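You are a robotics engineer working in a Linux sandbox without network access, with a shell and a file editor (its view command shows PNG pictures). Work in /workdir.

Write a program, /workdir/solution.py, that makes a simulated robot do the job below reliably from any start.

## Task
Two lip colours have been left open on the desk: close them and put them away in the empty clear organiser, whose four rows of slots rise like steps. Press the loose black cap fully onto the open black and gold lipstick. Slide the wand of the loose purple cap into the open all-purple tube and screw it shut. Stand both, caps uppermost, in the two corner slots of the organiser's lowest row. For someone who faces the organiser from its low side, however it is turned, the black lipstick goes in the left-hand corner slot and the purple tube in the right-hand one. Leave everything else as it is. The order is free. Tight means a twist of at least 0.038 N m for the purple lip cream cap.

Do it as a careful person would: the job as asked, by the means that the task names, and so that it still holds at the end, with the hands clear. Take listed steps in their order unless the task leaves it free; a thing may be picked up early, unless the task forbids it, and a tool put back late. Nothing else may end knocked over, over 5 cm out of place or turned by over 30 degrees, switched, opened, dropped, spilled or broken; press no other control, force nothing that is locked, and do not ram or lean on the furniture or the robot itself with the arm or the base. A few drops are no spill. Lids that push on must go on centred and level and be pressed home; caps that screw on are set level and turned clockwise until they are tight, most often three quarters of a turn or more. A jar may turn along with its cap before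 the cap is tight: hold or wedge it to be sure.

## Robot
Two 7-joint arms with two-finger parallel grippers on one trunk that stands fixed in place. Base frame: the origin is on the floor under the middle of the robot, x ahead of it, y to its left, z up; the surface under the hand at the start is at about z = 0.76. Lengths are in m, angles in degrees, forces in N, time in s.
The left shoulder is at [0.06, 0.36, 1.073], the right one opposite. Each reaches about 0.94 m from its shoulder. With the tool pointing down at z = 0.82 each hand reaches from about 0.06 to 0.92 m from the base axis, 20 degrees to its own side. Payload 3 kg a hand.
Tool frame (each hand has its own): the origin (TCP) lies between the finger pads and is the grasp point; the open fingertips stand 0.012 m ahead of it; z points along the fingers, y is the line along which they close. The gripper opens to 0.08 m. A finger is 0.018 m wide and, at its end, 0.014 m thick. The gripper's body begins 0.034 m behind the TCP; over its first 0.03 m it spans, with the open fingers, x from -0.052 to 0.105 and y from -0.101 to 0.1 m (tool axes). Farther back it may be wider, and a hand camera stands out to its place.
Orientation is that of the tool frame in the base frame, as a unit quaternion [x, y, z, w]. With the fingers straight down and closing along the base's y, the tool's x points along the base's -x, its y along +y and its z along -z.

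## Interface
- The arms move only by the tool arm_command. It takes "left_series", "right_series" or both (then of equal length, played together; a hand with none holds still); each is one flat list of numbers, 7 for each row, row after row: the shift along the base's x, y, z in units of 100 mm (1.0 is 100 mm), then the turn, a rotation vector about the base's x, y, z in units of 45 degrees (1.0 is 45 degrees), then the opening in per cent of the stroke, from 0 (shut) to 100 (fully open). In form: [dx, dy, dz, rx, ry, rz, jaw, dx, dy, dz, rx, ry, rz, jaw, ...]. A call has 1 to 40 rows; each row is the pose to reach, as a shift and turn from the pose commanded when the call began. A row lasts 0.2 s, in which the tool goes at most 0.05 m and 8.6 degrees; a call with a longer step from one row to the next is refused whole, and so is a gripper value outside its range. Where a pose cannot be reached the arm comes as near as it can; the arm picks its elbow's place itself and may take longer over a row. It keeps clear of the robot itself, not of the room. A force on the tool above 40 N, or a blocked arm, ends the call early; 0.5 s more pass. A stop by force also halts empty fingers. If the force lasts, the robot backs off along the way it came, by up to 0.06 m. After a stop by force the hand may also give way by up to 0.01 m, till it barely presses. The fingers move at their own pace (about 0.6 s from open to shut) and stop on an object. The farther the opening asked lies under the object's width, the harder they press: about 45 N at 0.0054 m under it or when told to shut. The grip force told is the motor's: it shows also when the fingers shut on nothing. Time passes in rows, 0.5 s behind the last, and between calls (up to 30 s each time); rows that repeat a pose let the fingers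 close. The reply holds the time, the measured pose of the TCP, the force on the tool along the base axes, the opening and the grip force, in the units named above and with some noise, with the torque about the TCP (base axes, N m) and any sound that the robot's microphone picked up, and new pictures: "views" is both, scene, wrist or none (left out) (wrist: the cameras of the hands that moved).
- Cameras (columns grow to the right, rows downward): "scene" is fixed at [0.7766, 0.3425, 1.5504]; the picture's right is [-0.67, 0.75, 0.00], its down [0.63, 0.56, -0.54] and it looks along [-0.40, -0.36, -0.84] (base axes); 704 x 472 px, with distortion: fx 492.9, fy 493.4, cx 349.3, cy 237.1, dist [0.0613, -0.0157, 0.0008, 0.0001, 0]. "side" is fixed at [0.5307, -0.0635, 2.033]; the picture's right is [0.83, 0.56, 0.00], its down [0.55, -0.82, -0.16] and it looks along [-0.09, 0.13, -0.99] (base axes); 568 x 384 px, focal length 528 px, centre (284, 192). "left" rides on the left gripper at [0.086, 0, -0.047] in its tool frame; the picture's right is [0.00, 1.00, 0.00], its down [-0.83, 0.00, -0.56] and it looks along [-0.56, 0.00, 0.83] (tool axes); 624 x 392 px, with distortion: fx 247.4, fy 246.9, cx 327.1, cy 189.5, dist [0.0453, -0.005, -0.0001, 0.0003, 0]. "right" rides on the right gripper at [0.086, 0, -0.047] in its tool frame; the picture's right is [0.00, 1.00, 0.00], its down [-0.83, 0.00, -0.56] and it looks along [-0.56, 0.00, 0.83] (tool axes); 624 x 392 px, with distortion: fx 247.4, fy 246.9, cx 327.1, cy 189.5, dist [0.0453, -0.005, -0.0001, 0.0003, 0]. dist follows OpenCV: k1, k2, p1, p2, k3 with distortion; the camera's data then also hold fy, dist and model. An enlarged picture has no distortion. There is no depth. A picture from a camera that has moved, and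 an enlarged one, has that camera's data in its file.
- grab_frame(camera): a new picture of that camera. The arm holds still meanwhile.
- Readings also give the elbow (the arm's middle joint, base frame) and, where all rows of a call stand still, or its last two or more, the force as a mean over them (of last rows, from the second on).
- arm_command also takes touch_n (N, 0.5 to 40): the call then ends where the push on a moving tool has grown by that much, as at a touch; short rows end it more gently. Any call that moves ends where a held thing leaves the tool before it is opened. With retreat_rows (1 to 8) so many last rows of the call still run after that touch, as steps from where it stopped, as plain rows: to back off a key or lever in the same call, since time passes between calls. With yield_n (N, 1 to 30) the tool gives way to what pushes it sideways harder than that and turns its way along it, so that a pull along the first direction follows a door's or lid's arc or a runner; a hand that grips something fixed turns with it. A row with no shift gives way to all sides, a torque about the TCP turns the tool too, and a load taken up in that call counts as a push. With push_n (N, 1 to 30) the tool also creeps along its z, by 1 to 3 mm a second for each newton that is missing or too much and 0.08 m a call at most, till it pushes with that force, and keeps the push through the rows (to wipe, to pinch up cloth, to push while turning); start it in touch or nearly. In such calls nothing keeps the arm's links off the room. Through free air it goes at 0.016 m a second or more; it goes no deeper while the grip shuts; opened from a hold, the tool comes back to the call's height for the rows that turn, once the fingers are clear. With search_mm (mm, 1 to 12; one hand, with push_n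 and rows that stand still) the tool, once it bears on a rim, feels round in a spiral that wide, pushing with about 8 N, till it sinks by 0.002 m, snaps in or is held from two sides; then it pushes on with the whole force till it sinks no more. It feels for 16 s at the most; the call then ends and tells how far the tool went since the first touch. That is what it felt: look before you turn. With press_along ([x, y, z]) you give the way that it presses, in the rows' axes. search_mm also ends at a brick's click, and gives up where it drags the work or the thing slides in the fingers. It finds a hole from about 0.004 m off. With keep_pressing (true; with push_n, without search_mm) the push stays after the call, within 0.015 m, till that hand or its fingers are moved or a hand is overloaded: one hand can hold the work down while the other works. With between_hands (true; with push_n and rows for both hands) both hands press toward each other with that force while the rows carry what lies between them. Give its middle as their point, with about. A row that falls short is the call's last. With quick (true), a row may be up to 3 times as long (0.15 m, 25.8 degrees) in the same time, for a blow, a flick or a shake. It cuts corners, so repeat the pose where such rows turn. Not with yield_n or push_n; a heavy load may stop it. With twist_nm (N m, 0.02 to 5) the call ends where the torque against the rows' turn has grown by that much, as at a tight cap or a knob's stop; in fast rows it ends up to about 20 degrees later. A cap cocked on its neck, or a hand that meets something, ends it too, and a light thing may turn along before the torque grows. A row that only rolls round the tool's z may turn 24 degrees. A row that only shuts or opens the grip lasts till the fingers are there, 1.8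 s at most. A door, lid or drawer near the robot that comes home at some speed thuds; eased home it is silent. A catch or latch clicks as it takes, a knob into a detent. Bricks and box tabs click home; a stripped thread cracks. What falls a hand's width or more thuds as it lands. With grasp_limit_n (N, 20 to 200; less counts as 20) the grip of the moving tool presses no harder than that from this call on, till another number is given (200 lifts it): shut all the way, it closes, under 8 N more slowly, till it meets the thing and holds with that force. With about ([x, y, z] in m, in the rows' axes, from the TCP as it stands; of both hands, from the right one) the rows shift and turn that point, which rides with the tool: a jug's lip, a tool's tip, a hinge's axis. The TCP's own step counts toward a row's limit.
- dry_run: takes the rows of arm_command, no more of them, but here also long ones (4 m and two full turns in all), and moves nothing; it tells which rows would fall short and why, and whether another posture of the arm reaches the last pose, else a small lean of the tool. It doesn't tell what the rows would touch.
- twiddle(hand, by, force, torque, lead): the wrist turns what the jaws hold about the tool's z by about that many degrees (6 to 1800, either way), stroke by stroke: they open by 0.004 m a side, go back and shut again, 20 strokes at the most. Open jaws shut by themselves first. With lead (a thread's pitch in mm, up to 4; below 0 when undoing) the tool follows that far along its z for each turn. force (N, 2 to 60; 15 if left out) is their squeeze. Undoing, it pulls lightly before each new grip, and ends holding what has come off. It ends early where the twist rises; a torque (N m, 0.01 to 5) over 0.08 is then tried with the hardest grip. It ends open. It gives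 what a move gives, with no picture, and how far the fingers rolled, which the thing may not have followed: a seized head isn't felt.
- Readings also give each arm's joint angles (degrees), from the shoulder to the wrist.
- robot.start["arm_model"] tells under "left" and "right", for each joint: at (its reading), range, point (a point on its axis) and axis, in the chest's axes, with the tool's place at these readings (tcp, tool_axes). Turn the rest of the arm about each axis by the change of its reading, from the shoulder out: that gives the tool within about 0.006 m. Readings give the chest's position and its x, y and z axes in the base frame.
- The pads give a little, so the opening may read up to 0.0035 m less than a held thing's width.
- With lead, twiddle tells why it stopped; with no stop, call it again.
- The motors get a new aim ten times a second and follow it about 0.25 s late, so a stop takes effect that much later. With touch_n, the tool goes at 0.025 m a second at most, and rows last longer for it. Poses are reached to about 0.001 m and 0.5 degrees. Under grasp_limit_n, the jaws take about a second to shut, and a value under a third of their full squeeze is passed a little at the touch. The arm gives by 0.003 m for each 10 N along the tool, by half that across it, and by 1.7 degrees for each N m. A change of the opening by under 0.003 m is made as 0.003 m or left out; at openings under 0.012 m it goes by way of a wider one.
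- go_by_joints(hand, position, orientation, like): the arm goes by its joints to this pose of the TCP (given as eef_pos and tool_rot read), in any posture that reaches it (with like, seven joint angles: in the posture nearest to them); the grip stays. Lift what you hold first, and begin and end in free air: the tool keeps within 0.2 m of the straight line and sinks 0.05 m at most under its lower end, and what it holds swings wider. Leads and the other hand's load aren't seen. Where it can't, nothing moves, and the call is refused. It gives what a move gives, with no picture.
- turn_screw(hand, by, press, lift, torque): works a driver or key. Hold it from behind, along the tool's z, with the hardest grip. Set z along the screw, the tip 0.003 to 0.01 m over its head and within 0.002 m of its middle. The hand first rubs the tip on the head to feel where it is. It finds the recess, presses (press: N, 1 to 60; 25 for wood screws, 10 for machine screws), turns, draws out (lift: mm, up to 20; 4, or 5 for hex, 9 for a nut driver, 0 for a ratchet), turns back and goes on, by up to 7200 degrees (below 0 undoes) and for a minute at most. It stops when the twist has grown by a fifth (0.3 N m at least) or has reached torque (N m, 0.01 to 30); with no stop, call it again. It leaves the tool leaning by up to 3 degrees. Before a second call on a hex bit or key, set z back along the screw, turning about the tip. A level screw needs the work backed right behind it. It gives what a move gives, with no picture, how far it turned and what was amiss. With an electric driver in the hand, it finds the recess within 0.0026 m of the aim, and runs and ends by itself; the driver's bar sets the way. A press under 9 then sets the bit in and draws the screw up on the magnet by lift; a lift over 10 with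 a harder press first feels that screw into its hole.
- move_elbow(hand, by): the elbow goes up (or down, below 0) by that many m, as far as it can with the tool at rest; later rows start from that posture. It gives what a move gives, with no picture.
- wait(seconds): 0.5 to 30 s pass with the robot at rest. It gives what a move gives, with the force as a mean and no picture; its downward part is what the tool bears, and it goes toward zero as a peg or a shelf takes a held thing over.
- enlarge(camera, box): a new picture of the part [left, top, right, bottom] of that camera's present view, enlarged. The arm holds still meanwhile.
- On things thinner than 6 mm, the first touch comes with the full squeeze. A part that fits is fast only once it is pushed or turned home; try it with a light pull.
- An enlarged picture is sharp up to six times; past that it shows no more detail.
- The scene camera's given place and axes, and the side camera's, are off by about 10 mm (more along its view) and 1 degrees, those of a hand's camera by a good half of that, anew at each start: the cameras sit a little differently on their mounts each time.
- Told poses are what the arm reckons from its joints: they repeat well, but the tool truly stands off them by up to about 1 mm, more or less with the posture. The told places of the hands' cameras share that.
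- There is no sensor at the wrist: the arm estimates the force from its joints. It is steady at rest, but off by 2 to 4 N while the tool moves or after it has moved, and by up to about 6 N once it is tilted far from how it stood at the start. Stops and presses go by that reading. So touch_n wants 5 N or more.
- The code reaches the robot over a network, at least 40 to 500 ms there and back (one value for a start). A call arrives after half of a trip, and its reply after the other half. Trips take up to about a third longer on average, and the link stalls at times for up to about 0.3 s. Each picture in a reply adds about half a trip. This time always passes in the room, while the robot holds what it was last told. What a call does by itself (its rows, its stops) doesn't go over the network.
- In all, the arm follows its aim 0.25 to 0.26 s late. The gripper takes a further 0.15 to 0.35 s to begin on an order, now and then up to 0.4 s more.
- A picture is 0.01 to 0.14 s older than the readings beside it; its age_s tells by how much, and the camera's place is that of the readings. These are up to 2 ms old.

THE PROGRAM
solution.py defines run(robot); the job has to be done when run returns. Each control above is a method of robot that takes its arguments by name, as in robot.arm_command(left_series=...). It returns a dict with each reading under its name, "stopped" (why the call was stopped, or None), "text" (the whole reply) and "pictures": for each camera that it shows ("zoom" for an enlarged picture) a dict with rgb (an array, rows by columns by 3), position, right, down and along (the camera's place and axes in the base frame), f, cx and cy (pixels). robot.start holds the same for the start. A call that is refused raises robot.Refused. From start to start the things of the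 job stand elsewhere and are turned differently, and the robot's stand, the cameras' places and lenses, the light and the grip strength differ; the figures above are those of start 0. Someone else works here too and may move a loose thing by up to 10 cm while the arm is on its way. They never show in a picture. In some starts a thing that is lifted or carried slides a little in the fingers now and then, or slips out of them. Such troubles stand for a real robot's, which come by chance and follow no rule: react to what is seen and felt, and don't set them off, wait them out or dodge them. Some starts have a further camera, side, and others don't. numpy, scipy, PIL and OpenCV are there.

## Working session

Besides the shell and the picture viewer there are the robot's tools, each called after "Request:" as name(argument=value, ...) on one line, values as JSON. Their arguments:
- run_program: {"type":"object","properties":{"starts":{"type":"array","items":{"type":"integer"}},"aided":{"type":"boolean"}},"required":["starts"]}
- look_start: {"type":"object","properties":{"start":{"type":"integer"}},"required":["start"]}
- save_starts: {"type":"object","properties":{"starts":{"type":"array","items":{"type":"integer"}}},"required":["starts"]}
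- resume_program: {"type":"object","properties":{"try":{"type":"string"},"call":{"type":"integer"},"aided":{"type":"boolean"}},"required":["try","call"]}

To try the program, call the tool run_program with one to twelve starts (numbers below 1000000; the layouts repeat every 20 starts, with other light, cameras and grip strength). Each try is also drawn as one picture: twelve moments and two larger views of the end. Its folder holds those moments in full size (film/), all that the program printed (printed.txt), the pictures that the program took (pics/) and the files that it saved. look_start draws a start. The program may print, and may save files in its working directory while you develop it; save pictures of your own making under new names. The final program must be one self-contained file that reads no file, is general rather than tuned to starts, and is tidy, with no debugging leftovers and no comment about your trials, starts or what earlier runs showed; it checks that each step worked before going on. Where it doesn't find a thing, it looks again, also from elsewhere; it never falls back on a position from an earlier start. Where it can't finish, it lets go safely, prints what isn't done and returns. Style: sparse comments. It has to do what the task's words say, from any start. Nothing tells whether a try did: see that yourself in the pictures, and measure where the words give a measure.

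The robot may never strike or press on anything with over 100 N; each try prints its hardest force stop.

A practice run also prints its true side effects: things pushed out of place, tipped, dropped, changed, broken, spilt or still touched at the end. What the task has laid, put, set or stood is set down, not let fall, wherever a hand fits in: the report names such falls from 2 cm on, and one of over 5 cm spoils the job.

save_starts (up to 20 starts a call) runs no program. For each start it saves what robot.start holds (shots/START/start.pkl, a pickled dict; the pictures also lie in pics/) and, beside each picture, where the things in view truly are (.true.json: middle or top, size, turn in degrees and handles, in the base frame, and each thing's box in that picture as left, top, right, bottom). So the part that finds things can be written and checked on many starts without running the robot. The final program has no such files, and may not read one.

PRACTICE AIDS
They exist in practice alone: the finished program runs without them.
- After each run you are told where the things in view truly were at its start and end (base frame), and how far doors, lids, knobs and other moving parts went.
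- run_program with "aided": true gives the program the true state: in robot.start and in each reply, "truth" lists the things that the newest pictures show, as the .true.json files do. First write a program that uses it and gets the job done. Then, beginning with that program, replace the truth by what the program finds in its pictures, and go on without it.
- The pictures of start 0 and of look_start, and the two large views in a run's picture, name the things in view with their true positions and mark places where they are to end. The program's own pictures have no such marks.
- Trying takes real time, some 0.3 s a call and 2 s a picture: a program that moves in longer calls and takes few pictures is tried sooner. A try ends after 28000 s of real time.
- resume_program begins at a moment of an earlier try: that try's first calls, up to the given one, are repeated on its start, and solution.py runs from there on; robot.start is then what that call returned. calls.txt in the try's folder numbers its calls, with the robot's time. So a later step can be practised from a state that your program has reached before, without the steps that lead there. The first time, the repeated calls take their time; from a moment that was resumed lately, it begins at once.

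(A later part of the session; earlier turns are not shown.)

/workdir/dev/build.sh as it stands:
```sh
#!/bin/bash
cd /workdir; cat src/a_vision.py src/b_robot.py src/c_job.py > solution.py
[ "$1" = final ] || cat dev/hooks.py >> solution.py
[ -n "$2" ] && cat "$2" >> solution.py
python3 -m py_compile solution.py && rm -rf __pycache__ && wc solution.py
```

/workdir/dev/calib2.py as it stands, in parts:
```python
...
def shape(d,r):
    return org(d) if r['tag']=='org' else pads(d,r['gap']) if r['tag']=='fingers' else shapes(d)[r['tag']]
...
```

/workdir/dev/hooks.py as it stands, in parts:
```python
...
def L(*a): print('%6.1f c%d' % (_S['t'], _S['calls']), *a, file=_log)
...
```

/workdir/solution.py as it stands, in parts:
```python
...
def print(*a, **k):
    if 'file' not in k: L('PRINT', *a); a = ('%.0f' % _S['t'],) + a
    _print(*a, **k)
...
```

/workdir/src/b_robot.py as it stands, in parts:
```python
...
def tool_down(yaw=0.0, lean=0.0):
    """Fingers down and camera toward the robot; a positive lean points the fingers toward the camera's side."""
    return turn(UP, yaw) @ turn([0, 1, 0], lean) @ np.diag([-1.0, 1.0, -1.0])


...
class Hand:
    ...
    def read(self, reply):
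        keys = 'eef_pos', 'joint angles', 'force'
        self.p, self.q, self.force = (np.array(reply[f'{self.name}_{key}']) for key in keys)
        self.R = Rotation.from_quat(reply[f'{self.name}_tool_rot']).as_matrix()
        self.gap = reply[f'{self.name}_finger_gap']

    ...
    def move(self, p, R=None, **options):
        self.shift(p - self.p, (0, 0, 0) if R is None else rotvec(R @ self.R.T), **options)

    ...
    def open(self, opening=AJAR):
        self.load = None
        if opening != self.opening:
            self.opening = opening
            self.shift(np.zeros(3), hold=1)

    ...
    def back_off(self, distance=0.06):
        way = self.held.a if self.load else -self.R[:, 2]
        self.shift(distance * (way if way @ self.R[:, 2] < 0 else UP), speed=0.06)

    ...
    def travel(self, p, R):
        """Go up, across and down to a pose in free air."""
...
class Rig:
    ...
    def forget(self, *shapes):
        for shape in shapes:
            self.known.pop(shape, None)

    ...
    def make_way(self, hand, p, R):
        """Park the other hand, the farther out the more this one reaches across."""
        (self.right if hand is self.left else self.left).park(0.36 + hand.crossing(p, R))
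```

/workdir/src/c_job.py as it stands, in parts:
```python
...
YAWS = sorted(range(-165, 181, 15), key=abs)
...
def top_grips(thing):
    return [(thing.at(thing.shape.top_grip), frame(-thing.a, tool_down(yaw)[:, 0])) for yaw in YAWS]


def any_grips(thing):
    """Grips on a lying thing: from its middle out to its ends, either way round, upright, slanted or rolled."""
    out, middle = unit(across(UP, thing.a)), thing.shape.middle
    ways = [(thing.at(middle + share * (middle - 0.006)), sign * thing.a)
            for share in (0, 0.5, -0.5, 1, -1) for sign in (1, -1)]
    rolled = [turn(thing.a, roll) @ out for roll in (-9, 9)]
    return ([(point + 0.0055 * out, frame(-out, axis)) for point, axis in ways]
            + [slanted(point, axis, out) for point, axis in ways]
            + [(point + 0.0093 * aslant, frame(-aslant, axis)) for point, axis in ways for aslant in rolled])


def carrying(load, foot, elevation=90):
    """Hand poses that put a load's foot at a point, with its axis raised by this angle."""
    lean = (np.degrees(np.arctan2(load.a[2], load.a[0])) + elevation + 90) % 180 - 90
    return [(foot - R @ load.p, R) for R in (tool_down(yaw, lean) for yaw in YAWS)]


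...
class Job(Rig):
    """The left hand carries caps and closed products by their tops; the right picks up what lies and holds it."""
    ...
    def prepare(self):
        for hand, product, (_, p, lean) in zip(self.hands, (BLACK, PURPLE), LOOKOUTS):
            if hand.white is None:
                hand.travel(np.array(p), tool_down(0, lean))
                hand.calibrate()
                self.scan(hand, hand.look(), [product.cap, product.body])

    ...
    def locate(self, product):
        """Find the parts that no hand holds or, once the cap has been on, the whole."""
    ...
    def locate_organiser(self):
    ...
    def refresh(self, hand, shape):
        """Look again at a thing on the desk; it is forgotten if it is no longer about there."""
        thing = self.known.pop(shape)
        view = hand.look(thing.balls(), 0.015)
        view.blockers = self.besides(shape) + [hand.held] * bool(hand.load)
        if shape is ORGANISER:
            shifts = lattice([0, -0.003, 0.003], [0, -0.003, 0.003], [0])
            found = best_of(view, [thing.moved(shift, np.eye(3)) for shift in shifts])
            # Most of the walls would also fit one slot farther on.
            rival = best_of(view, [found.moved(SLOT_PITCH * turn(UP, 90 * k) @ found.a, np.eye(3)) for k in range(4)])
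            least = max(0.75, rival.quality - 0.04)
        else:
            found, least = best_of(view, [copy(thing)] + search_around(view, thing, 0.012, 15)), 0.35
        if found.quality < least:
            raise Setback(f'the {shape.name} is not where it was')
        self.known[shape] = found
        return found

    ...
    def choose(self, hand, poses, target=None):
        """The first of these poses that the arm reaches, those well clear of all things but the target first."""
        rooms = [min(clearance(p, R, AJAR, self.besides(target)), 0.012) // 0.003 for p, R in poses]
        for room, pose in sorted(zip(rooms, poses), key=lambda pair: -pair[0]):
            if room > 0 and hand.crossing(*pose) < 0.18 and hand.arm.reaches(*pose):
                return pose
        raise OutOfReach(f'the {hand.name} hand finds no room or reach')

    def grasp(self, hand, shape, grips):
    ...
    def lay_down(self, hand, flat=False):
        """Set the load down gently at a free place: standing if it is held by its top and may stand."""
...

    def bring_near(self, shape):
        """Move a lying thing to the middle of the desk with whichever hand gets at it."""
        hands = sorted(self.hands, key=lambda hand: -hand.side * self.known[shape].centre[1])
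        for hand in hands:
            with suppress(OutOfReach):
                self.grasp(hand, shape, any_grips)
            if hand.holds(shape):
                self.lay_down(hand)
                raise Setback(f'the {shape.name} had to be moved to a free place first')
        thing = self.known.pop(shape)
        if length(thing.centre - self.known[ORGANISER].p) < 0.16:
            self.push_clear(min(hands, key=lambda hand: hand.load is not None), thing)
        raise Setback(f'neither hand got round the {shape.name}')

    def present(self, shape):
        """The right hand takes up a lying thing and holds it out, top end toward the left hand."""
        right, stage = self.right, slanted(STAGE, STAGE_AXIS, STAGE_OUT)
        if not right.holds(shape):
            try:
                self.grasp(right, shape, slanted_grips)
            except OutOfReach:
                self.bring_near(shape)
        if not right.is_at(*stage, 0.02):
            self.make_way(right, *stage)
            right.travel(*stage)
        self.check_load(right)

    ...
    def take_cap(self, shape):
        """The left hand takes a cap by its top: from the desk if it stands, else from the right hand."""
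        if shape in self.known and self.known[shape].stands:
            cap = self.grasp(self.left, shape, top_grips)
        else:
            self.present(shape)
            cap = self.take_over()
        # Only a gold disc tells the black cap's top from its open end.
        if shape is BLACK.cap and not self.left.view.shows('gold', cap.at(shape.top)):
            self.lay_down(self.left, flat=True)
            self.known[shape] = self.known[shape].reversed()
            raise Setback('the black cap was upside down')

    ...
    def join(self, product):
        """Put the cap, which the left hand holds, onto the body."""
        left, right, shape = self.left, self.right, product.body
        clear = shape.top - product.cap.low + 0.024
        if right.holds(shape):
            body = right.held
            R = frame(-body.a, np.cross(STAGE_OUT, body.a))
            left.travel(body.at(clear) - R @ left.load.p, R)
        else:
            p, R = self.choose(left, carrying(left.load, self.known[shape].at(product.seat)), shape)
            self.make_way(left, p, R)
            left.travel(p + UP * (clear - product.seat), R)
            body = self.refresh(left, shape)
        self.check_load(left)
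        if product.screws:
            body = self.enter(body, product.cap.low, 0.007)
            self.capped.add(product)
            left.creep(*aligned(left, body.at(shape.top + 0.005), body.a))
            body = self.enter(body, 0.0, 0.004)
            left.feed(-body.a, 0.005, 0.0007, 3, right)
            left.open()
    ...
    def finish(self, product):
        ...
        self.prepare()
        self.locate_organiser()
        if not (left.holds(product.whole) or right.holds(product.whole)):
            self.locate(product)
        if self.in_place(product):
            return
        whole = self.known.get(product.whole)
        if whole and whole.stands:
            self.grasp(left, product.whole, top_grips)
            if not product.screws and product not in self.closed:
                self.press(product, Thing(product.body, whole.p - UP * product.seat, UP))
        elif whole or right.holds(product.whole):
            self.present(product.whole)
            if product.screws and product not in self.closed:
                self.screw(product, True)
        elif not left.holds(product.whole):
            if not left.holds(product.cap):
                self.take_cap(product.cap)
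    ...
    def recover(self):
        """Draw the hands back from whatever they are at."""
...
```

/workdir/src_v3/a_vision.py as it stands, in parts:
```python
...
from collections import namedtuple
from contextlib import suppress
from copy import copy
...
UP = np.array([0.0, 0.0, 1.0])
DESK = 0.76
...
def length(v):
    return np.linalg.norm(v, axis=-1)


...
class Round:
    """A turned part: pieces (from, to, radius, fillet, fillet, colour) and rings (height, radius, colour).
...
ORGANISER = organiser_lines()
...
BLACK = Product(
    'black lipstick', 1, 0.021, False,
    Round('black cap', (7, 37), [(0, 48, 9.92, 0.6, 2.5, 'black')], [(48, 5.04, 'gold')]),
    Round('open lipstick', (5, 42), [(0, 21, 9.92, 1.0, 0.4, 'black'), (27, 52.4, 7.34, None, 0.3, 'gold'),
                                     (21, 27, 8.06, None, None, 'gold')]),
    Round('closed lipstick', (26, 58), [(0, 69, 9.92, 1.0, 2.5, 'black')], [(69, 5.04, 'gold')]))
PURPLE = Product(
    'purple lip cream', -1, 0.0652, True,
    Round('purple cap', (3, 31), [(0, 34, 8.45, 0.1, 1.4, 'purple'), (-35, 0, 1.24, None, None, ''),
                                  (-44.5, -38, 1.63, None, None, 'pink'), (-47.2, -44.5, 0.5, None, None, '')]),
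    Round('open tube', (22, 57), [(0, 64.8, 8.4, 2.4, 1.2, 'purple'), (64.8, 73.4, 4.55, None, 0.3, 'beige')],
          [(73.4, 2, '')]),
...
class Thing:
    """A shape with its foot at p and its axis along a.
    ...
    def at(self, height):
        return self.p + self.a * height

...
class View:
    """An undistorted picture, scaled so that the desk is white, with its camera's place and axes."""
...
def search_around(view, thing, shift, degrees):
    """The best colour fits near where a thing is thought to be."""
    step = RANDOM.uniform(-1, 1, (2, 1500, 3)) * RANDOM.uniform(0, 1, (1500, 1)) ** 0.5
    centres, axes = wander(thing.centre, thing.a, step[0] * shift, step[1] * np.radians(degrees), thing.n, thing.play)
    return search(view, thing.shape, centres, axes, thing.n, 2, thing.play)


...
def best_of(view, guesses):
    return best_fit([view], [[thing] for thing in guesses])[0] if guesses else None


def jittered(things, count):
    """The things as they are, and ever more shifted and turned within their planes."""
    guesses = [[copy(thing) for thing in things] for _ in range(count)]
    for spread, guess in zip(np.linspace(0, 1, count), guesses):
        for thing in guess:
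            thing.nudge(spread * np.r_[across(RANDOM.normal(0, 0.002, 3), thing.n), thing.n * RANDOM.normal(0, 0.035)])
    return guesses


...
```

View /workdir/pics/a.png

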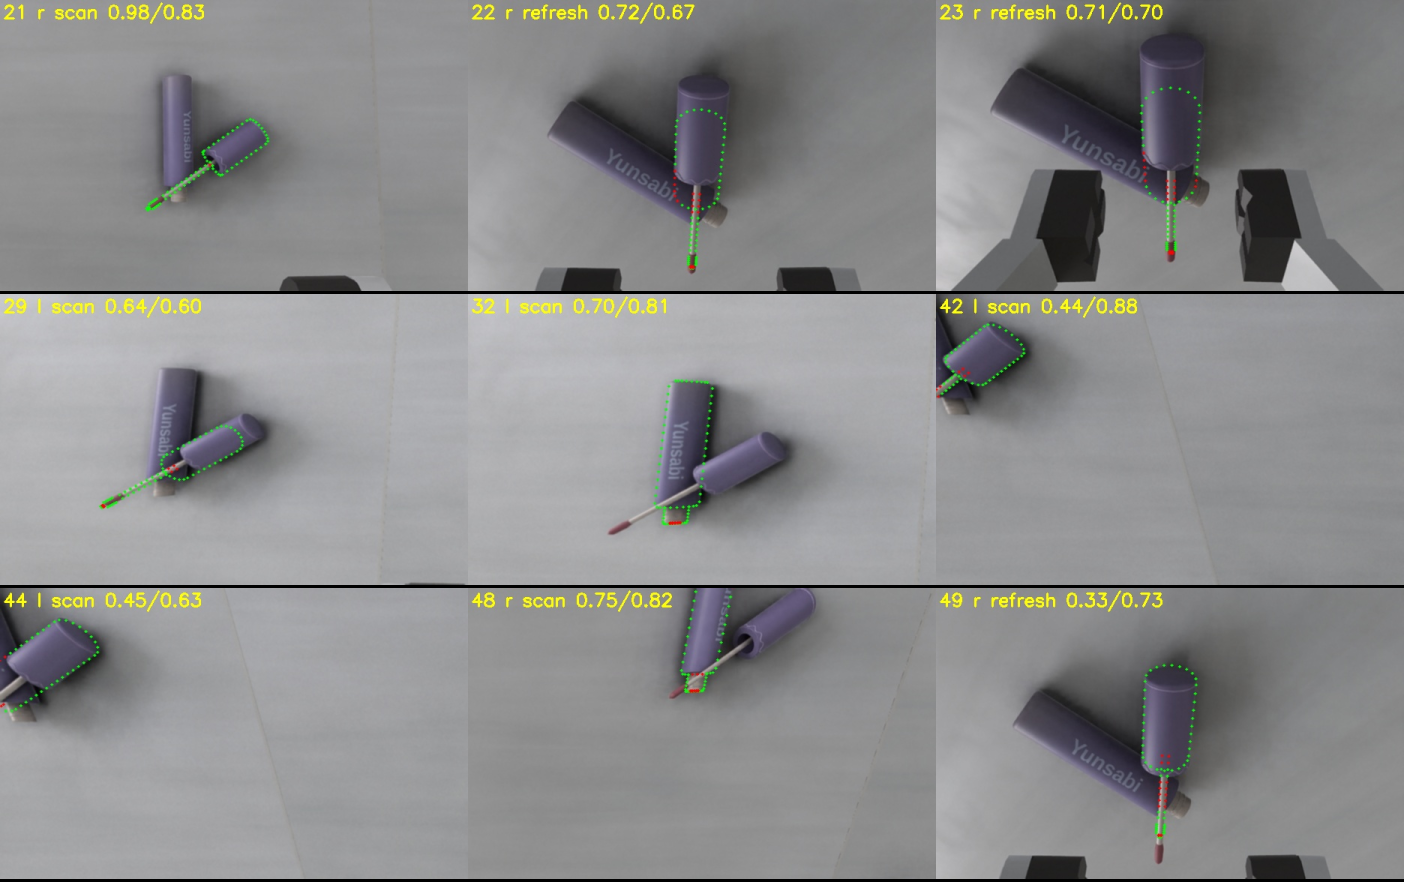

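```bash
cd /workdir && python3 - <<'E'
def sub(path,a,b):
    s=open(path).read(); assert s.count(a)==1,(path,a,s.count(a)); open(path,'w').write(s.replace(a,b))
A,B,C='src/a_vision.py','src/b_robot.py','src/c_job.py'
sub(A,"from contextlib import suppress","from contextlib import contextmanager, suppress")
sub(A,"Round('open lipstick', (5, 42)","Round('open lipstick', (5, 19)")
sub(A,"""def jittered(things, count):""",'''def find_again(view, thing):
    """The best fit near where a thing was; one that fits badly as lying flat may lie across something."""
    found = best_of(view, [copy(thing)] + search_around(view, thing, 0.012, 15))
    if found.quality < 0.6 and not found.stands:
        loose = Thing(thing.shape, thing.p, thing.a, np.zeros(3), 8)
        loose = best_of(view, [loose] + search_around(view, loose, 0.012, 20))
        if loose.quality > found.quality + 0.1:
            return loose
    return found


def jittered(things, count):''')
sub(C,"            found, least = best_of(view, [copy(thing)] + search_around(view, thing, 0.012, 15)), 0.35\n",
"            found, least = find_again(view, thing), 0.35\n")
sub(C,"""def any_grips(thing):
    \"\"\"Grips on a lying thing: from its middle out to its ends, either way round, upright, slanted or rolled.\"\"\"
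""","""def any_grips(thing):
    \"\"\"Leaning grips on a standing thing; all along a lying one, either way round, upright, slanted or rolled.\"\"\"
    if thing.stands:
        return [(thing.at(thing.shape.top_grip), tool_down(yaw, 40)) for yaw in YAWS]
""")
sub(C,'''    def bring_near(self, shape):
        """Move a lying thing to the middle of the desk with whichever hand gets at it."""''',
'''    def bring_near(self, shape):
        """Move a thing to the middle of the desk with whichever hand gets at it."""''')
sub(C,"        if length(thing.centre - self.known[ORGANISER].p) < 0.16:","        if not thing.stands and length(thing.centre - self.known[ORGANISER].p) < 0.16:")
sub(C,'''    def present(self, shape):
''','''    @contextmanager
    def or_bring_near(self, shape):
        try:
            yield
        except OutOfReach:
            self.bring_near(shape)

    def present(self, shape):
''')
sub(C,"""            try:
                self.grasp(right, shape, slanted_grips)
            except OutOfReach:
                self.bring_near(shape)
""","""            with self.or_bring_near(shape):
                self.grasp(right, shape, slanted_grips)
""")
sub(C,"""            cap = self.grasp(self.left, shape, top_grips)
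""","""            with self.or_bring_near(shape):
                cap = self.grasp(self.left, shape, top_grips)
""")
sub(C,"""            p, R = self.choose(left, carrying(left.load, self.known[shape].at(product.seat)), shape)
            self.make_way(left, p, R)
            left.travel(p + UP * (clear - product.seat), R)
""","""            with self.or_bring_near(shape):
                p, R = self.choose(left, carrying(left.load, self.known[shape].at(product.seat)), shape)
                self.make_way(left, p, R)
                left.travel(p + UP * (clear - product.seat), R)
""")
sub(C,"""            self.grasp(left, product.whole, top_grips)
""","""            with self.or_bring_near(product.whole):
                self.grasp(left, product.whole, top_grips)
""")
E
dev/build.sh final
cat > dev/proptest.py <<'E'
import sys,re,pickle,numpy as np
sys.path.insert(0,'/workdir'); sys.dont_write_bytecode=True
import solution as S
np.set_printoptions(precision=1,suppress=True,linewidth=200)
def load(p):
    d=pickle.load(open(p,'rb'))
    return S.View(dict(rgb=d['rgb'].astype(np.float32),f=d['f'],cx=d['middle'][0],cy=d['middle'][1]),1.0,d['centre'],d['axes'],d['screens'])
tube=S.Thing(S.PURPLE.body,[.450,-.123,.7684],[1,0,0])
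for ids,blk in (((22,23),1),((26,27),1),((49,),1),((52,53),1),((22,23),0)):
  for rep in range(3):
    t=S.Thing(S.PURPLE.cap,[.5014,-.1034,.7684],[-.568,.823,0])
    for i in ids:
        v=load('runs/032_start1837/v/%03d.pkl'%i); v.blockers=[tube]*blk
        t=S.find_again(v,t); print(i,blk,t.p*1000,t.a.round(2).tolist(),'%.2f %.2f'%(t.colour,t.support),t.n)
E
python3 dev/proptest.py
cat > dev/reachmap.py <<'E'
import sys,pickle,numpy as np
sys.path.insert(0,'/workdir'); sys.dont_write_bytecode=True
import solution as S
from multiprocessing import Pool
s=pickle.load(open('shots/0/start.pkl','rb'))
class R: start=s
J=S.Job(R)
def ok(hand,poses):
    try: J.choose(hand,poses); return True
    except S.OutOfReach: return False
def cell(a):
    x,y=a; t=S.Thing(S.BLACK.body,[x,y,S.DESK],S.UP); c=S.Thing(S.BLACK.cap,[x,y,S.DESK+.021],S.UP)
    if ok(J.left,S.top_grips(c)): return '.'
    return 'l' if ok(J.left,S.any_grips(t)) else 'r' if ok(J.right,S.any_grips(t)) else '#'
ys=np.arange(0.5,-0.51,-0.05)
with Pool(8) as P:
    for x in (0.28,0.31,0.34,0.37,0.4,0.5,0.6,0.7): print(x,''.join(P.map(cell,[(x,y) for y in ys])))
E
time python3 dev/reachmap.py
```

```text
 1419  8145 67428 solution.py
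22 1 [ 500.8 -103.5  774.7] [-0.52, 0.84, -0.13] 0.73 0.89 [0. 0. 0.]
23 1 [ 501.5 -104.   774.7] [-0.52, 0.84, -0.16] 0.68 0.85 [0. 0. 0.]
22 1 [ 500.8 -103.6  774.7] [-0.52, 0.84, -0.13] 0.76 0.88 [0. 0. 0.]
23 1 [ 501.5 -104.   774.7] [-0.52, 0.84, -0.16] 0.68 0.85 [0. 0. 0.]
22 1 [ 500.8 -103.6  774.7] [-0.52, 0.84, -0.14] 0.76 0.88 [0. 0. 0.]
23 1 [ 501.5 -104.   774.7] [-0.52, 0.83, -0.17] 0.70 0.83 [0. 0. 0.]
26 1 [ 501.  -103.3  774.6] [-0.53, 0.83, -0.15] 0.79 0.88 [0. 0. 0.]
27 1 [ 501.3 -103.6  774.8] [-0.53, 0.83, -0.16] 0.70 0.87 [0. 0. 0.]
26 1 [ 500.9 -103.1  774.7] [-0.53, 0.84, -0.13] 0.75 0.87 [0. 0. 0.]
27 1 [ 501.3 -103.6  774.8] [-0.53, 0.83, -0.16] 0.70 0.87 [0. 0. 0.]
26 1 [ 500.8 -103.1  774.7] [-0.53, 0.84, -0.13] 0.74 0.87 [0. 0. 0.]
27 1 [ 501.3 -103.6  774.8] [-0.53, 0.83, -0.16] 0.70 0.87 [0. 0. 0.]
49 1 [ 501.2 -102.8  774.6] [-0.54, 0.83, -0.14] 0.76 0.87 [0. 0. 0.]
49 1 [ 501.3 -102.9  774.5] [-0.54, 0.83, -0.15] 0.77 0.88 [0. 0. 0.]
49 1 [ 501.3 -102.9  774.5] [-0.54, 0.83, -0.15] 0.78 0.88 [0. 0. 0.]
52 1 [ 501.5 -102.9  774.4] [-0.54, 0.83, -0.15] 0.78 0.84 [0. 0. 0.]
53 1 [ 501.6 -103.5  774.7] [-0.54, 0.82, -0.17] 0.78 0.89 [0. 0. 0.]
52 1 [ 501.4 -102.7  774.6] [-0.54, 0.83, -0.13] 0.78 0.84 [0. 0. 0.]
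53 1 [ 501.6 -103.4  774.7] [-0.54, 0.82, -0.17] 0.77 0.90 [0. 0. 0.]
52 1 [ 501.4 -102.9  774.5] [-0.54, 0.83, -0.15] 0.78 0.84 [0. 0. 0.]
53 1 [ 501.6 -103.5  774.7] [-0.54, 0.82, -0.17] 0.80 0.89 [0. 0. 0.]
22 0 [ 500.8 -103.6  774.7] [-0.52, 0.84, -0.13] 0.75 0.89 [0. 0. 0.]
23 0 [ 501.5 -104.   774.7] [-0.52, 0.84, -0.16] 0.68 0.85 [0. 0. 0.]
22 0 [ 501.2 -104.6  774. ] [-0.53, 0.83, -0.2] 0.85 0.88 [0. 0. 0.]
23 0 [ 501.5 -104.   774.7] [-0.52, 0.83, -0.17] 0.71 0.83 [0. 0. 0.]
22 0 [ 500.8 -103.6  774.7] [-0.52, 0.84, -0.13] 0.76 0.88 [0. 0. 0.]
23 0 [ 501.5 -104.   774.7] [-0.52, 0.83, -0.17] 0.71 0.83 [0. 0. 0.]
0.28 llllllll......rrrrrrr
0.31 .llllll.......rrrrrrr
0.34 .lllll........rrrrrrr
0.37 ..............rrrrrrr
0.4 ..............rrrrrrr
0.5 ..............rrrrrrr
0.6 ..............rrrrrrr
0.7 .............lrrrrrrr
real	0m6.967s
user	0m13.368s
sys	0m0.083s
```

```bash
cd /workdir && cat dev/faults4.py | head -50; cat > dev/faults5.py <<'E'

# ======== staged situations
_run2 = run
_complete = Job.complete
_F = dict(done=False)
def _put(job, hand, shape, spot, grips):
    job.grasp(hand, shape, grips)
    job.free_spot = lambda view: np.array([*spot, DESK])
    try: job.lay_down(hand)
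    finally: del job.free_spot
def complete(self, product):
    if not _F['done']:
        _F['done'] = True
        self.prepare(); self.locate_organiser(); self.locate(BLACK); self.locate(PURPLE)
        k = int(abs(self.known[BLACK.body].p[1]) * 1000 + 0.5) % 4
        x0 = max(self.known[ORGANISER].p[0] - 0.355, 0.32)
        L('PRINT variant', k, x0)
        try:
            if k in (0, 2): _put(self, self.left, BLACK.body, (x0, 0.31), any_grips)
            if k in (1, 2): _put(self, self.left, BLACK.cap, (x0 + 0.005, 0.25 if k == 2 else 0.36), any_grips)
            if k in (1, 3):
                tube, r = self.known[PURPLE.body], self.right
                self.grasp(r, PURPLE.cap, lambda t: any_grips(t)[:1])
                R = tool_down(70 if k == 1 else -110)
                p = tube.at(0.045) + UP * 0.014 - R @ r.load.at(-0.014)
                r.travel(p + UP * 0.02, R); r.move(p, R, speed=0.03); r.open(); r.back_off()
        except Setback as e: L('PRINT staging failed', e); self.recover()
        self.forget(BLACK.cap, BLACK.body, PURPLE.cap, PURPLE.body)
        L('PRINT staged')
    return _complete(self, product)
Job.complete = complete
E
python3 - <<'E'
import json,glob
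for s in range(20):
    for f in glob.glob(f'shots/{s}/pics/*.true.json'):
        t=json.load(open(f)); t=t if isinstance(t,list) else t.get('things',t)
        b=[x for x in t if x['name']=='black lipstick']
        if b: print(s,b[0].get('centre'),int(abs(b[0]['centre'][1])*1000+.5)%4,end=' | '); break
E
dev/build.sh dev dev/faults5.py
```

```text
# ======== injected faults (dev only): a part laid along the organiser's front wall; the black cap believed reversed
_G = {}
def _rng(self): return _G.setdefault('rng', np.random.default_rng(int(abs(self.robot.start['left_eef_pos'][0]) * 1e4) + 7))
def _shift_to_wall(self, shape):
    rng = _rng(self); right = self.right; org = self.known[ORGANISER]
    self.grasp(right, shape, any_grips); load = right.load
    side = np.cross(UP, org.a); a = turn(UP, rng.uniform(-15, 15)) @ side * rng.choice([-1, 1])
    c = org.at(-0.05 - 0.075) + side * rng.uniform(-0.05, 0.05) + UP * (shape.radius + 0.002)
    R = min((frame(-UP, s * a) for s in (1, -1)), key=lambda R: -self.right.arm.posture(c, R)[1]); p = c - R @ load.at(shape.middle)
    self.make_way(right, p, R); right.travel(p + UP * 0.03, R); right.move(p, R, speed=0.04); right.open(); right.back_off()
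    right.open(0.0); R = frame(-UP, -org.a); p = c - org.a * 0.035; p[2] = DESK + 0.016
    right.travel(p, R); d = rng.uniform(0.06, 0.076); right.shift(org.a * d, speed=0.02); right.shift(-org.a * 0.02); right.back_off()
    print('INJECT to wall', shape.name, round(d, 3)); self.forget(shape); raise Setback('injected')
_present0 = Job.present
def _fpresent(self, shape):
    if 'which' not in _G: _G['which'] = [PURPLE.cap, PURPLE.body, BLACK.cap][_rng(self).integers(3)]
    if shape is BLACK.cap and 'rev' not in _G and _G['which'] is not BLACK.cap:
        _G['rev'] = 1; self.known[shape] = self.known[shape].reversed(); print('INJECT reversed')
    if shape is _G['which'] and 'wall' not in _G:
        _G['wall'] = 1; _shift_to_wall(self, shape)
    return _present0(self, shape)
Job.present = _fpresent
_grasp0 = Job.grasp
def _fgrasp(self, hand, shape, grips):
    if 'knock' not in _G:
        _G['knock'] = 1; rng = _rng(self); left = self.left; s = BLACK.cap
        t = self.known[s]; d = unit([rng.uniform(-0.3, 0.3), -1, 0]); R = tool_down(0); p = t.at(0.054) - 0.04 * d
        self.make_way(left, p, R); left.open(0.0); left.travel(p, R); left.shift(0.06 * d, speed=0.06); left.back_off()
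        print('INJECT knock', s.name)
        self.forget(BLACK.cap); raise Setback('injected')
    return _grasp0(self, hand, shape, grips)
Job.grasp = _fgrasp
0 [0.602, 0.287, 0.773] 3 | 1 [0.548, 0.164, 0.773] 0 | 2 [0.613, 0.146, 0.773] 2 | 3 [0.664, 0.184, 0.773] 0 | 4 [0.593, 0.252, 0.773] 0 | 5 [0.404, 0.213, 0.773] 1 | 6 [0.349, 0.114, 0.773] 2 | 7 [0.495, 0.061, 0.773] 1 | 8 [0.657, 0.317, 0.773] 1 | 9 [0.579, 0.31, 0.773] 2 | 10 [0.559, 0.142, 0.773] 2 | 11 [0.439, 0.253, 0.773] 1 | 12 [0.416, 0.193, 0.773] 1 | 13 [0.412, 0.046, 0.773] 2 | 14 [0.566, 0.081, 0.773] 1 | 15 [0.566, 0.187, 0.773] 3 | 16 [0.453, 0.246, 0.773] 2 | 17 [0.457, 0.202, 0.773] 2 | 18 [0.429, 0.051, 0.773] 3 | 19 [0.553, 0.279, 0.773] 3 |  1529  8849 73294 solution.py
```

Request:
run_program(starts=[6,11,15,1,12], aided=true)

```text
start 6: the program ran to its end; ended at 616 s after 493 calls; force stops 0; side effects: none; picture: runs/033_start6/film.png
truly, at the start (base frame, m): black lipstick middle [0.349, 0.114, 0.773], turned -45.0 degrees; front row first slot top [0.603, 0.092, 0.763], turned -90.0 degrees; purple lip cream middle [0.437, -0.07, 0.768], turned -90.0 degrees; front row sixth slot top [0.602, -0.033, 0.763], turned -90.0 degrees; highlighter middle [0.65, 0.276, 0.767], turned 87.0 degrees; highlighter middle [0.645, 0.302, 0.767], turned 92.0 degrees; highlighter middle [0.656, 0.25, 0.767], turned 82.0 degrees; black lipstick cap middle [0.45, 0.23, 0.784], turned -90.0 degrees; green highlighter cap middle [0.69, 0.303, 0.767], turned 92.0 degrees; pink highlighter cap middle [0.696, 0.273, 0.767], turned 87.0 degrees; yellow highlighter cap middle [0.701, 0.243, 0.767], turned 82.0 degrees; sponge middle [0.57, 0.42, 0.773]; crusted cream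 lip oil cap middle [0.709, -0.215, 0.768], turned 81.0 degrees; crusted white lip tint cap middle [0.711, -0.234, 0.766], turned 82.0 degrees; long red black-cap lip gloss cap middle [0.715, -0.258, 0.768], turned 83.0 degrees; short pink black-cap lip gloss cap middle [0.697, -0.273, 0.768], turned 83.0 degrees
truly, at the end (base frame, m): black lipstick middle [0.602, 0.093, 0.776], turned -26.0 degrees; front row first slot top [0.603, 0.092, 0.763], turned -90.0 degrees; purple lip cream middle [0.601, -0.032, 0.8], turned 57.0 degrees; front row sixth slot top [0.603, -0.033, 0.763], turned -90.0 degrees; sponge middle [0.57, 0.42, 0.773]; highlighter middle [0.645, 0.302, 0.767], turned 92.0 degrees; flower-cap lip gloss cap middle [0.65, -0.377, 0.767], turned 15.0 degrees; highlighter middle [0.65, 0.276, 0.767], turned 87.0 degrees; pink-cap lip gloss cap middle [0.684, -0.29, 0.767], turned 86.0 degrees; pale pink lemon-print lip gloss cap middle [0.641, -0.436, 0.769], turned 76.0 degrees; highlighter middle [0.656, 0.25, 0.767], turned 82.0 degrees; flower-cap lip gloss middle [0.656, -0.399, 0.767], turned 15.0 degrees; frosted-cap lip tint cap middle [0.703, -0.308, 0.769], turned 86.0 degrees; coral and pink lip tint middle [0.67, -0.385, 0.768], turned -161.0 degrees; short pink black-cap lip gloss cap middle [0.697, -0.273, 0.768], turned 83.0 degrees; pale pink lemon-print lip gloss middle [0.661, -0.441, 0.769], turned 76.0 degrees
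truly, parts that move: black lipstick sleeve turns from 0 (shut) to 360 (open) degrees: -0 at the start, -0 to -0 on the way, -0 at the end; black lipstick bullet slides from 0 (shut) to 11 (open) mm: -0 at the start, -0 to -0 on the way, -0 at the end; white earphone case lid turns from 0 (shut) to 115 (open) degrees: -0 at the start, -0 to -0 on the way, -0 at the end
209 black lipstick: the black cap had to be moved to a free place first
305 black lipstick: the open lipstick had to be moved to a free place first
616 Both are closed and stand in their slots.

start 11: the program ran to its end; ended at 890 s after 759 calls; force stops 0; side effects: none; picture: runs/033_start11/film.png
truly, at the start (base frame, m): black lipstick middle [0.439, 0.253, 0.773], turned 173.0 degrees; front row first slot top [0.653, 0.093, 0.763], turned -90.0 degrees; purple lip cream middle [0.487, -0.07, 0.768], turned -90.0 degrees; front row sixth slot top [0.653, -0.032, 0.763], turned -90.0 degrees; black lipstick cap middle [0.5, 0.23, 0.784], turned -90.0 degrees; black lipstick sleeve middle [0.439, 0.253, 0.8], turned to -0.0 degrees (shut 0.0, open 360.0); black lipstick bullet middle [0.439, 0.253, 0.799], slid to -0.0 (shut 0.0, open 0.011); highlighter middle [0.706, 0.25, 0.767], turned 82.0 degrees; highlighter middle [0.7, 0.276, 0.767], turned 87.0 degrees; highlighter middle [0.694, 0.302, 0.767], turned 92.0 degrees; pink-cap lip gloss cap middle [0.734, -0.29, 0.767], turned 86.0 degrees; flower-cap lip gloss cap middle [0.7, -0.377, 0.767], turned 16.0 degrees; frosted-cap lip tint cap middle [0.753, -0.308, 0.769], turned 86.0 degrees; short pink black-cap lip gloss cap middle [0.748, -0.272, 0.768], turned 83.0 degrees; long red black-cap lip gloss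 cap middle [0.765, -0.258, 0.768], turned 83.0 degrees; coral and pink lip tint middle [0.72, -0.385, 0.768], turned -161.0 degrees
truly, at the end (base frame, m): black lipstick middle [0.653, 0.092, 0.776], turned 174.0 degrees; front row first slot top [0.653, 0.092, 0.763], turned -90.0 degrees; purple lip cream middle [0.653, -0.033, 0.8], turned 36.0 degrees; front row sixth slot top [0.653, -0.033, 0.763], turned -90.0 degrees; sponge middle [0.62, 0.42, 0.773]; highlighter middle [0.694, 0.302, 0.767], turned 92.0 degrees; pale pink lemon-print lip gloss cap middle [0.691, -0.436, 0.769], turned 76.0 degrees; flower-cap lip gloss cap middle [0.7, -0.377, 0.767], turned 16.0 degrees; highlighter middle [0.7, 0.276, 0.767], turned 87.0 degrees; flower-cap lip gloss middle [0.706, -0.398, 0.767], turned 16.0 degrees; highlighter middle [0.706, 0.25, 0.767], turned 82.0 degrees; coral and pink lip tint middle [0.72, -0.385, 0.768], turned -161.0 degrees; pale pink lemon-print lip gloss middle [0.711, -0.441, 0.769], turned 76.0 degrees; pink-cap lip gloss cap middle [0.734, -0.29, 0.767], turned 86.0 degrees; frosted-cap lip tint cap middle [0.753, -0.308, 0.769], turned 86.0 degrees; coral and pink lip tint cap middle [0.726, -0.402, 0.768], turned -161.0 degrees
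truly, parts that move: black lipstick sleeve turns from 0 (shut) to 360 (open) degrees: -0 at the start, -0 to -0 on the way, 0 at the end; black lipstick bullet slides from 0 (shut) to 11 (open) mm: -0 at the start, -0 to -0 on the way, 0 at the end; white earphone case lid turns from 0 (shut) to 115 (open) degrees: -0 at the start, -0 to -0 on the way, -0 at the end
131 black lipstick: the left hand missed the black cap
168 black lipstick: the left hand missed the black cap
243 black lipstick: the left hand missed the black cap
314 black lipstick: the left hand missed the black cap
371 black lipstick: the left hand missed the black cap
424 purple lip cream: the purple cap had to be moved to a free place first
654 black lipstick: the left hand missed the black cap
693 black lipstick: the left hand missed the black cap
813 black lipstick: the black cap had to be moved to a free place first
890 Both are closed and stand in their slots.

start 15: the program ran to its end; ended at 594 s after 405 calls; force stops 0; side effects: none; picture: runs/033_start15/film.png
truly, at the start (base frame, m): black lipstick middle [0.566, 0.187, 0.773], turned -34.0 degrees; front row first slot top [0.653, 0.142, 0.763], turned -90.0 degrees; purple lip cream middle [0.487, -0.02, 0.768], turned -90.0 degrees; front row sixth slot top [0.653, 0.017, 0.763], turned -90.0 degrees; black lipstick sleeve middle [0.566, 0.187, 0.8], turned to -0.0 degrees (shut 0.0, open 360.0); black lipstick bullet middle [0.566, 0.187, 0.799], slid to -0.0 (shut 0.0, open 0.011); black lipstick cap middle [0.5, 0.28, 0.784], turned -90.0 degrees; highlighter middle [0.7, 0.326, 0.767], turned 87.0 degrees; highlighter middle [0.695, 0.352, 0.767], turned 92.0 degrees; highlighter middle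 [0.706, 0.3, 0.767], turned 82.0 degrees; purple lip cream cap middle [0.457, -0.12, 0.768], turned -90.0 degrees; pink highlighter cap middle [0.746, 0.323, 0.767], turned 87.0 degrees; green highlighter cap middle [0.74, 0.353, 0.767], turned 92.0 degrees; sponge middle [0.62, 0.47, 0.773]; yellow highlighter cap middle [0.751, 0.293, 0.767], turned 82.0 degrees; pink-cap lip gloss cap middle [0.734, -0.24, 0.767], turned 86.0 degrees
truly, at the end (base frame, m): black lipstick middle [0.652, 0.143, 0.776], turned -18.0 degrees; front row first slot top [0.653, 0.142, 0.763], turned -90.0 degrees; purple lip cream middle [0.652, 0.018, 0.8], turned 46.0 degrees; front row sixth slot top [0.653, 0.017, 0.763], turned -90.0 degrees; sponge middle [0.62, 0.47, 0.773]; highlighter middle [0.695, 0.352, 0.767], turned 92.0 degrees; pale pink lemon-print lip gloss cap middle [0.691, -0.386, 0.769], turned 76.0 degrees; highlighter middle [0.7, 0.326, 0.767], turned 87.0 degrees; flower-cap lip gloss cap middle [0.7, -0.327, 0.767], turned 15.0 degrees; highlighter middle [0.706, 0.3, 0.767], turned 82.0 degrees; flower-cap lip gloss middle [0.706, -0.349, 0.767], turned 15.0 degrees; black lipstick cap middle [0.652, 0.143, 0.808], turned -90.0 degrees; coral and pink lip tint middle [0.72, -0.335, 0.768], turned -161.0 degrees; black lipstick sleeve middle [0.652, 0.143, 0.803], turned to -0.0 degrees (shut 0.0, open 360.0); black lipstick bullet middle [0.652, 0.143, 0.802], slid to -0.0 (shut 0.0, open 0.011); pale pink lemon-print lip gloss middle [0.711, -0.391, 0.769], turned 76.0 degrees
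truly, parts that move: black lipstick sleeve turns from 0 (shut) to 360 (open) degrees: -0 at the start, -0 to -0 on the way, -0 at the end; black lipstick bullet slides from 0 (shut) to 11 (open) mm: -0 at the start, -0 to -0 on the way, -0 at the end; white earphone case lid turns from 0 (shut) to 115 (open) degrees: -0 at the start, -0 to -0 on the way, -0 at the end
224 black lipstick: the open lipstick had to be moved to a free place first
594 Both are closed and stand in their slots.

start 1: the program ran to its end; ended at 389 s after 334 calls; force stops 0; side effects: none; picture: runs/033_start1/film.png
truly, at the start (base frame, m): black lipstick middle [0.548, 0.164, 0.773], turned -66.0 degrees; front row first slot top [0.603, 0.043, 0.763], turned -90.0 degrees; purple lip cream middle [0.437, -0.12, 0.768], turned -90.0 degrees; front row sixth slot top [0.603, -0.082, 0.763], turned -90.0 degrees; highlighter middle [0.644, 0.252, 0.767], turned 92.0 degrees; black lipstick sleeve middle [0.548, 0.164, 0.8], turned to -0.0 degrees (shut 0.0, open 360.0); highlighter middle [0.65, 0.226, 0.767], turned 87.0 degrees; black lipstick bullet middle [0.548, 0.164, 0.799], slid to -0.0 (shut 0.0, open 0.011); sponge middle [0.57, 0.37, 0.773]; green highlighter cap middle [0.69, 0.253, 0.767], turned 92.0 degrees; highlighter middle [0.656, 0.2, 0.767], turned 82.0 degrees; pink highlighter cap middle [0.696, 0.223, 0.767], turned 87.0 degrees; yellow highlighter cap middle [0.701, 0.193, 0.767], turned 82.0 degrees; small white dish middle [0.73, 0.37, 0.775], turned -90.0 degrees; black lipstick cap middle [0.45, 0.18, 0.784], turned -90.0 degrees; white earphone case lid middle [0.8, 0.175, 0.781], turned to -0.0 degrees (shut 0.0, open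 115.0)
truly, at the end (base frame, m): black lipstick middle [0.602, 0.042, 0.776], turned -66.0 degrees; front row first slot top [0.603, 0.042, 0.763], turned -90.0 degrees; purple lip cream middle [0.604, -0.083, 0.8], turned 42.0 degrees; front row sixth slot top [0.603, -0.083, 0.763], turned -90.0 degrees; sponge middle [0.57, 0.37, 0.773]; highlighter middle [0.644, 0.252, 0.767], turned 92.0 degrees; pink-cap lip gloss cap middle [0.684, -0.34, 0.767], turned 86.0 degrees; flower-cap lip gloss cap middle [0.65, -0.427, 0.767], turned 16.0 degrees; highlighter middle [0.65, 0.226, 0.767], turned 87.0 degrees; frosted-cap lip tint cap middle [0.703, -0.358, 0.769], turned 86.0 degrees; short pink black-cap lip gloss cap middle [0.698, -0.322, 0.768], turned 83.0 degrees; pale pink lemon-print lip gloss cap middle [0.641, -0.486, 0.769], turned 76.0 degrees; coral and pink lip tint middle [0.67, -0.435, 0.768], turned -161.0 degrees; flower-cap lip gloss middle [0.656, -0.448, 0.767], turned 16.0 degrees; long red black-cap lip gloss cap middle [0.715, -0.308, 0.768], turned 83.0 degrees; highlighter middle [0.656, 0.2, 0.767], turned 82.0 degrees
truly, parts that move: black lipstick sleeve turns from 0 (shut) to 360 (open) degrees: -0 at the start, -0 to -0 on the way, -0 at the end; black lipstick bullet slides from 0 (shut) to 11 (open) mm: -0 at the start, -0 to -0 on the way, -0 at the end; white earphone case lid turns from 0 (shut) to 115 (open) degrees: -0 at the start, -0 to -0 on the way, -0 at the end
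178 purple lip cream: the purple cap slipped out of the right hand
389 Both are closed and stand in their slots.

start 12: the program ran to its end; ended at 503 s after 411 calls; force stops 0; side effects: none; picture: runs/033_start12/film.png
truly, at the start (base frame, m): black lipstick middle [0.416, 0.193, 0.773], turned 34.0 degrees; front row first slot top [0.653, 0.142, 0.763], turned -90.0 degrees; purple lip cream middle [0.487, -0.02, 0.768], turned -90.0 degrees; front row sixth slot top [0.653, 0.017, 0.763], turned -90.0 degrees; black lipstick cap middle [0.5, 0.28, 0.784], turned -90.0 degrees; highlighter middle [0.695, 0.352, 0.767], turned 92.0 degrees; highlighter middle [0.7, 0.326, 0.767], turned 87.0 degrees; highlighter middle [0.706, 0.3, 0.767], turned 82.0 degrees; crusted cream lip oil cap middle [0.759, -0.165, 0.768], turned 81.0 degrees; sponge middle [0.62, 0.47, 0.773]; crusted white lip tint cap middle [0.761, -0.184, 0.766], turned 82.0 degrees; purple lip cream cap middle [0.457, -0.12, 0.768], turned -90.0 degrees; pink-cap lip gloss cap middle [0.734, -0.24, 0.767], turned 86.0 degrees; clear lipstick organiser middle [0.69, 0.08, 0.791], turned -90.0 degrees; long red black-cap lip gloss cap middle [0.765, -0.208, 0.768], turned 83.0 degrees; short pink black-cap lip gloss cap middle [0.748, -0.223, 0.768], turned 83.0 degrees
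truly, at the end (base frame, m): black lipstick middle [0.652, 0.143, 0.776], turned 33.0 degrees; front row first slot top [0.653, 0.142, 0.763], turned -90.0 degrees; purple lip cream middle [0.652, 0.016, 0.8], turned 52.0 degrees; front row sixth slot top [0.653, 0.017, 0.763], turned -90.0 degrees; sponge middle [0.62, 0.47, 0.773]; highlighter middle [0.695, 0.352, 0.767], turned 92.0 degrees; pale pink lemon-print lip gloss cap middle [0.691, -0.386, 0.769], turned 76.0 degrees; highlighter middle [0.7, 0.326, 0.767], turned 87.0 degrees; flower-cap lip gloss cap middle [0.7, -0.327, 0.767], turned 15.0 degrees; highlighter middle [0.706, 0.3, 0.767], turned 82.0 degrees; flower-cap lip gloss middle [0.706, -0.349, 0.767], turned 15.0 degrees; black lipstick cap middle [0.652, 0.143, 0.808], turned -90.0 degrees; black lipstick sleeve middle [0.652, 0.143, 0.803], turned to -0.0 degrees (shut 0.0, open 360.0); coral and pink lip tint middle [0.72, -0.335, 0.768], turned -161.0 degrees; pale pink lemon-print lip gloss middle [0.711, -0.391, 0.769], turned 76.0 degrees; pink-cap lip gloss cap middle [0.734, -0.24, 0.767], turned 86.0 degrees
truly, parts that move: black lipstick sleeve turns from 0 (shut) to 360 (open) degrees: -0 at the start, -0 to -0 on the way, -0 at the end; black lipstick bullet slides from 0 (shut) to 11 (open) mm: -0 at the start, -0 to -0 on the way, -0 at the end; white earphone case lid turns from 0 (shut) to 115 (open) degrees: -0 at the start, -0 to -0 on the way, -0 at the end
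163 black lipstick: the black cap had to be moved to a free place first
279 purple lip cream: the purple cap had to be moved to a free place first
502 Both are closed and stand in their slots.
```

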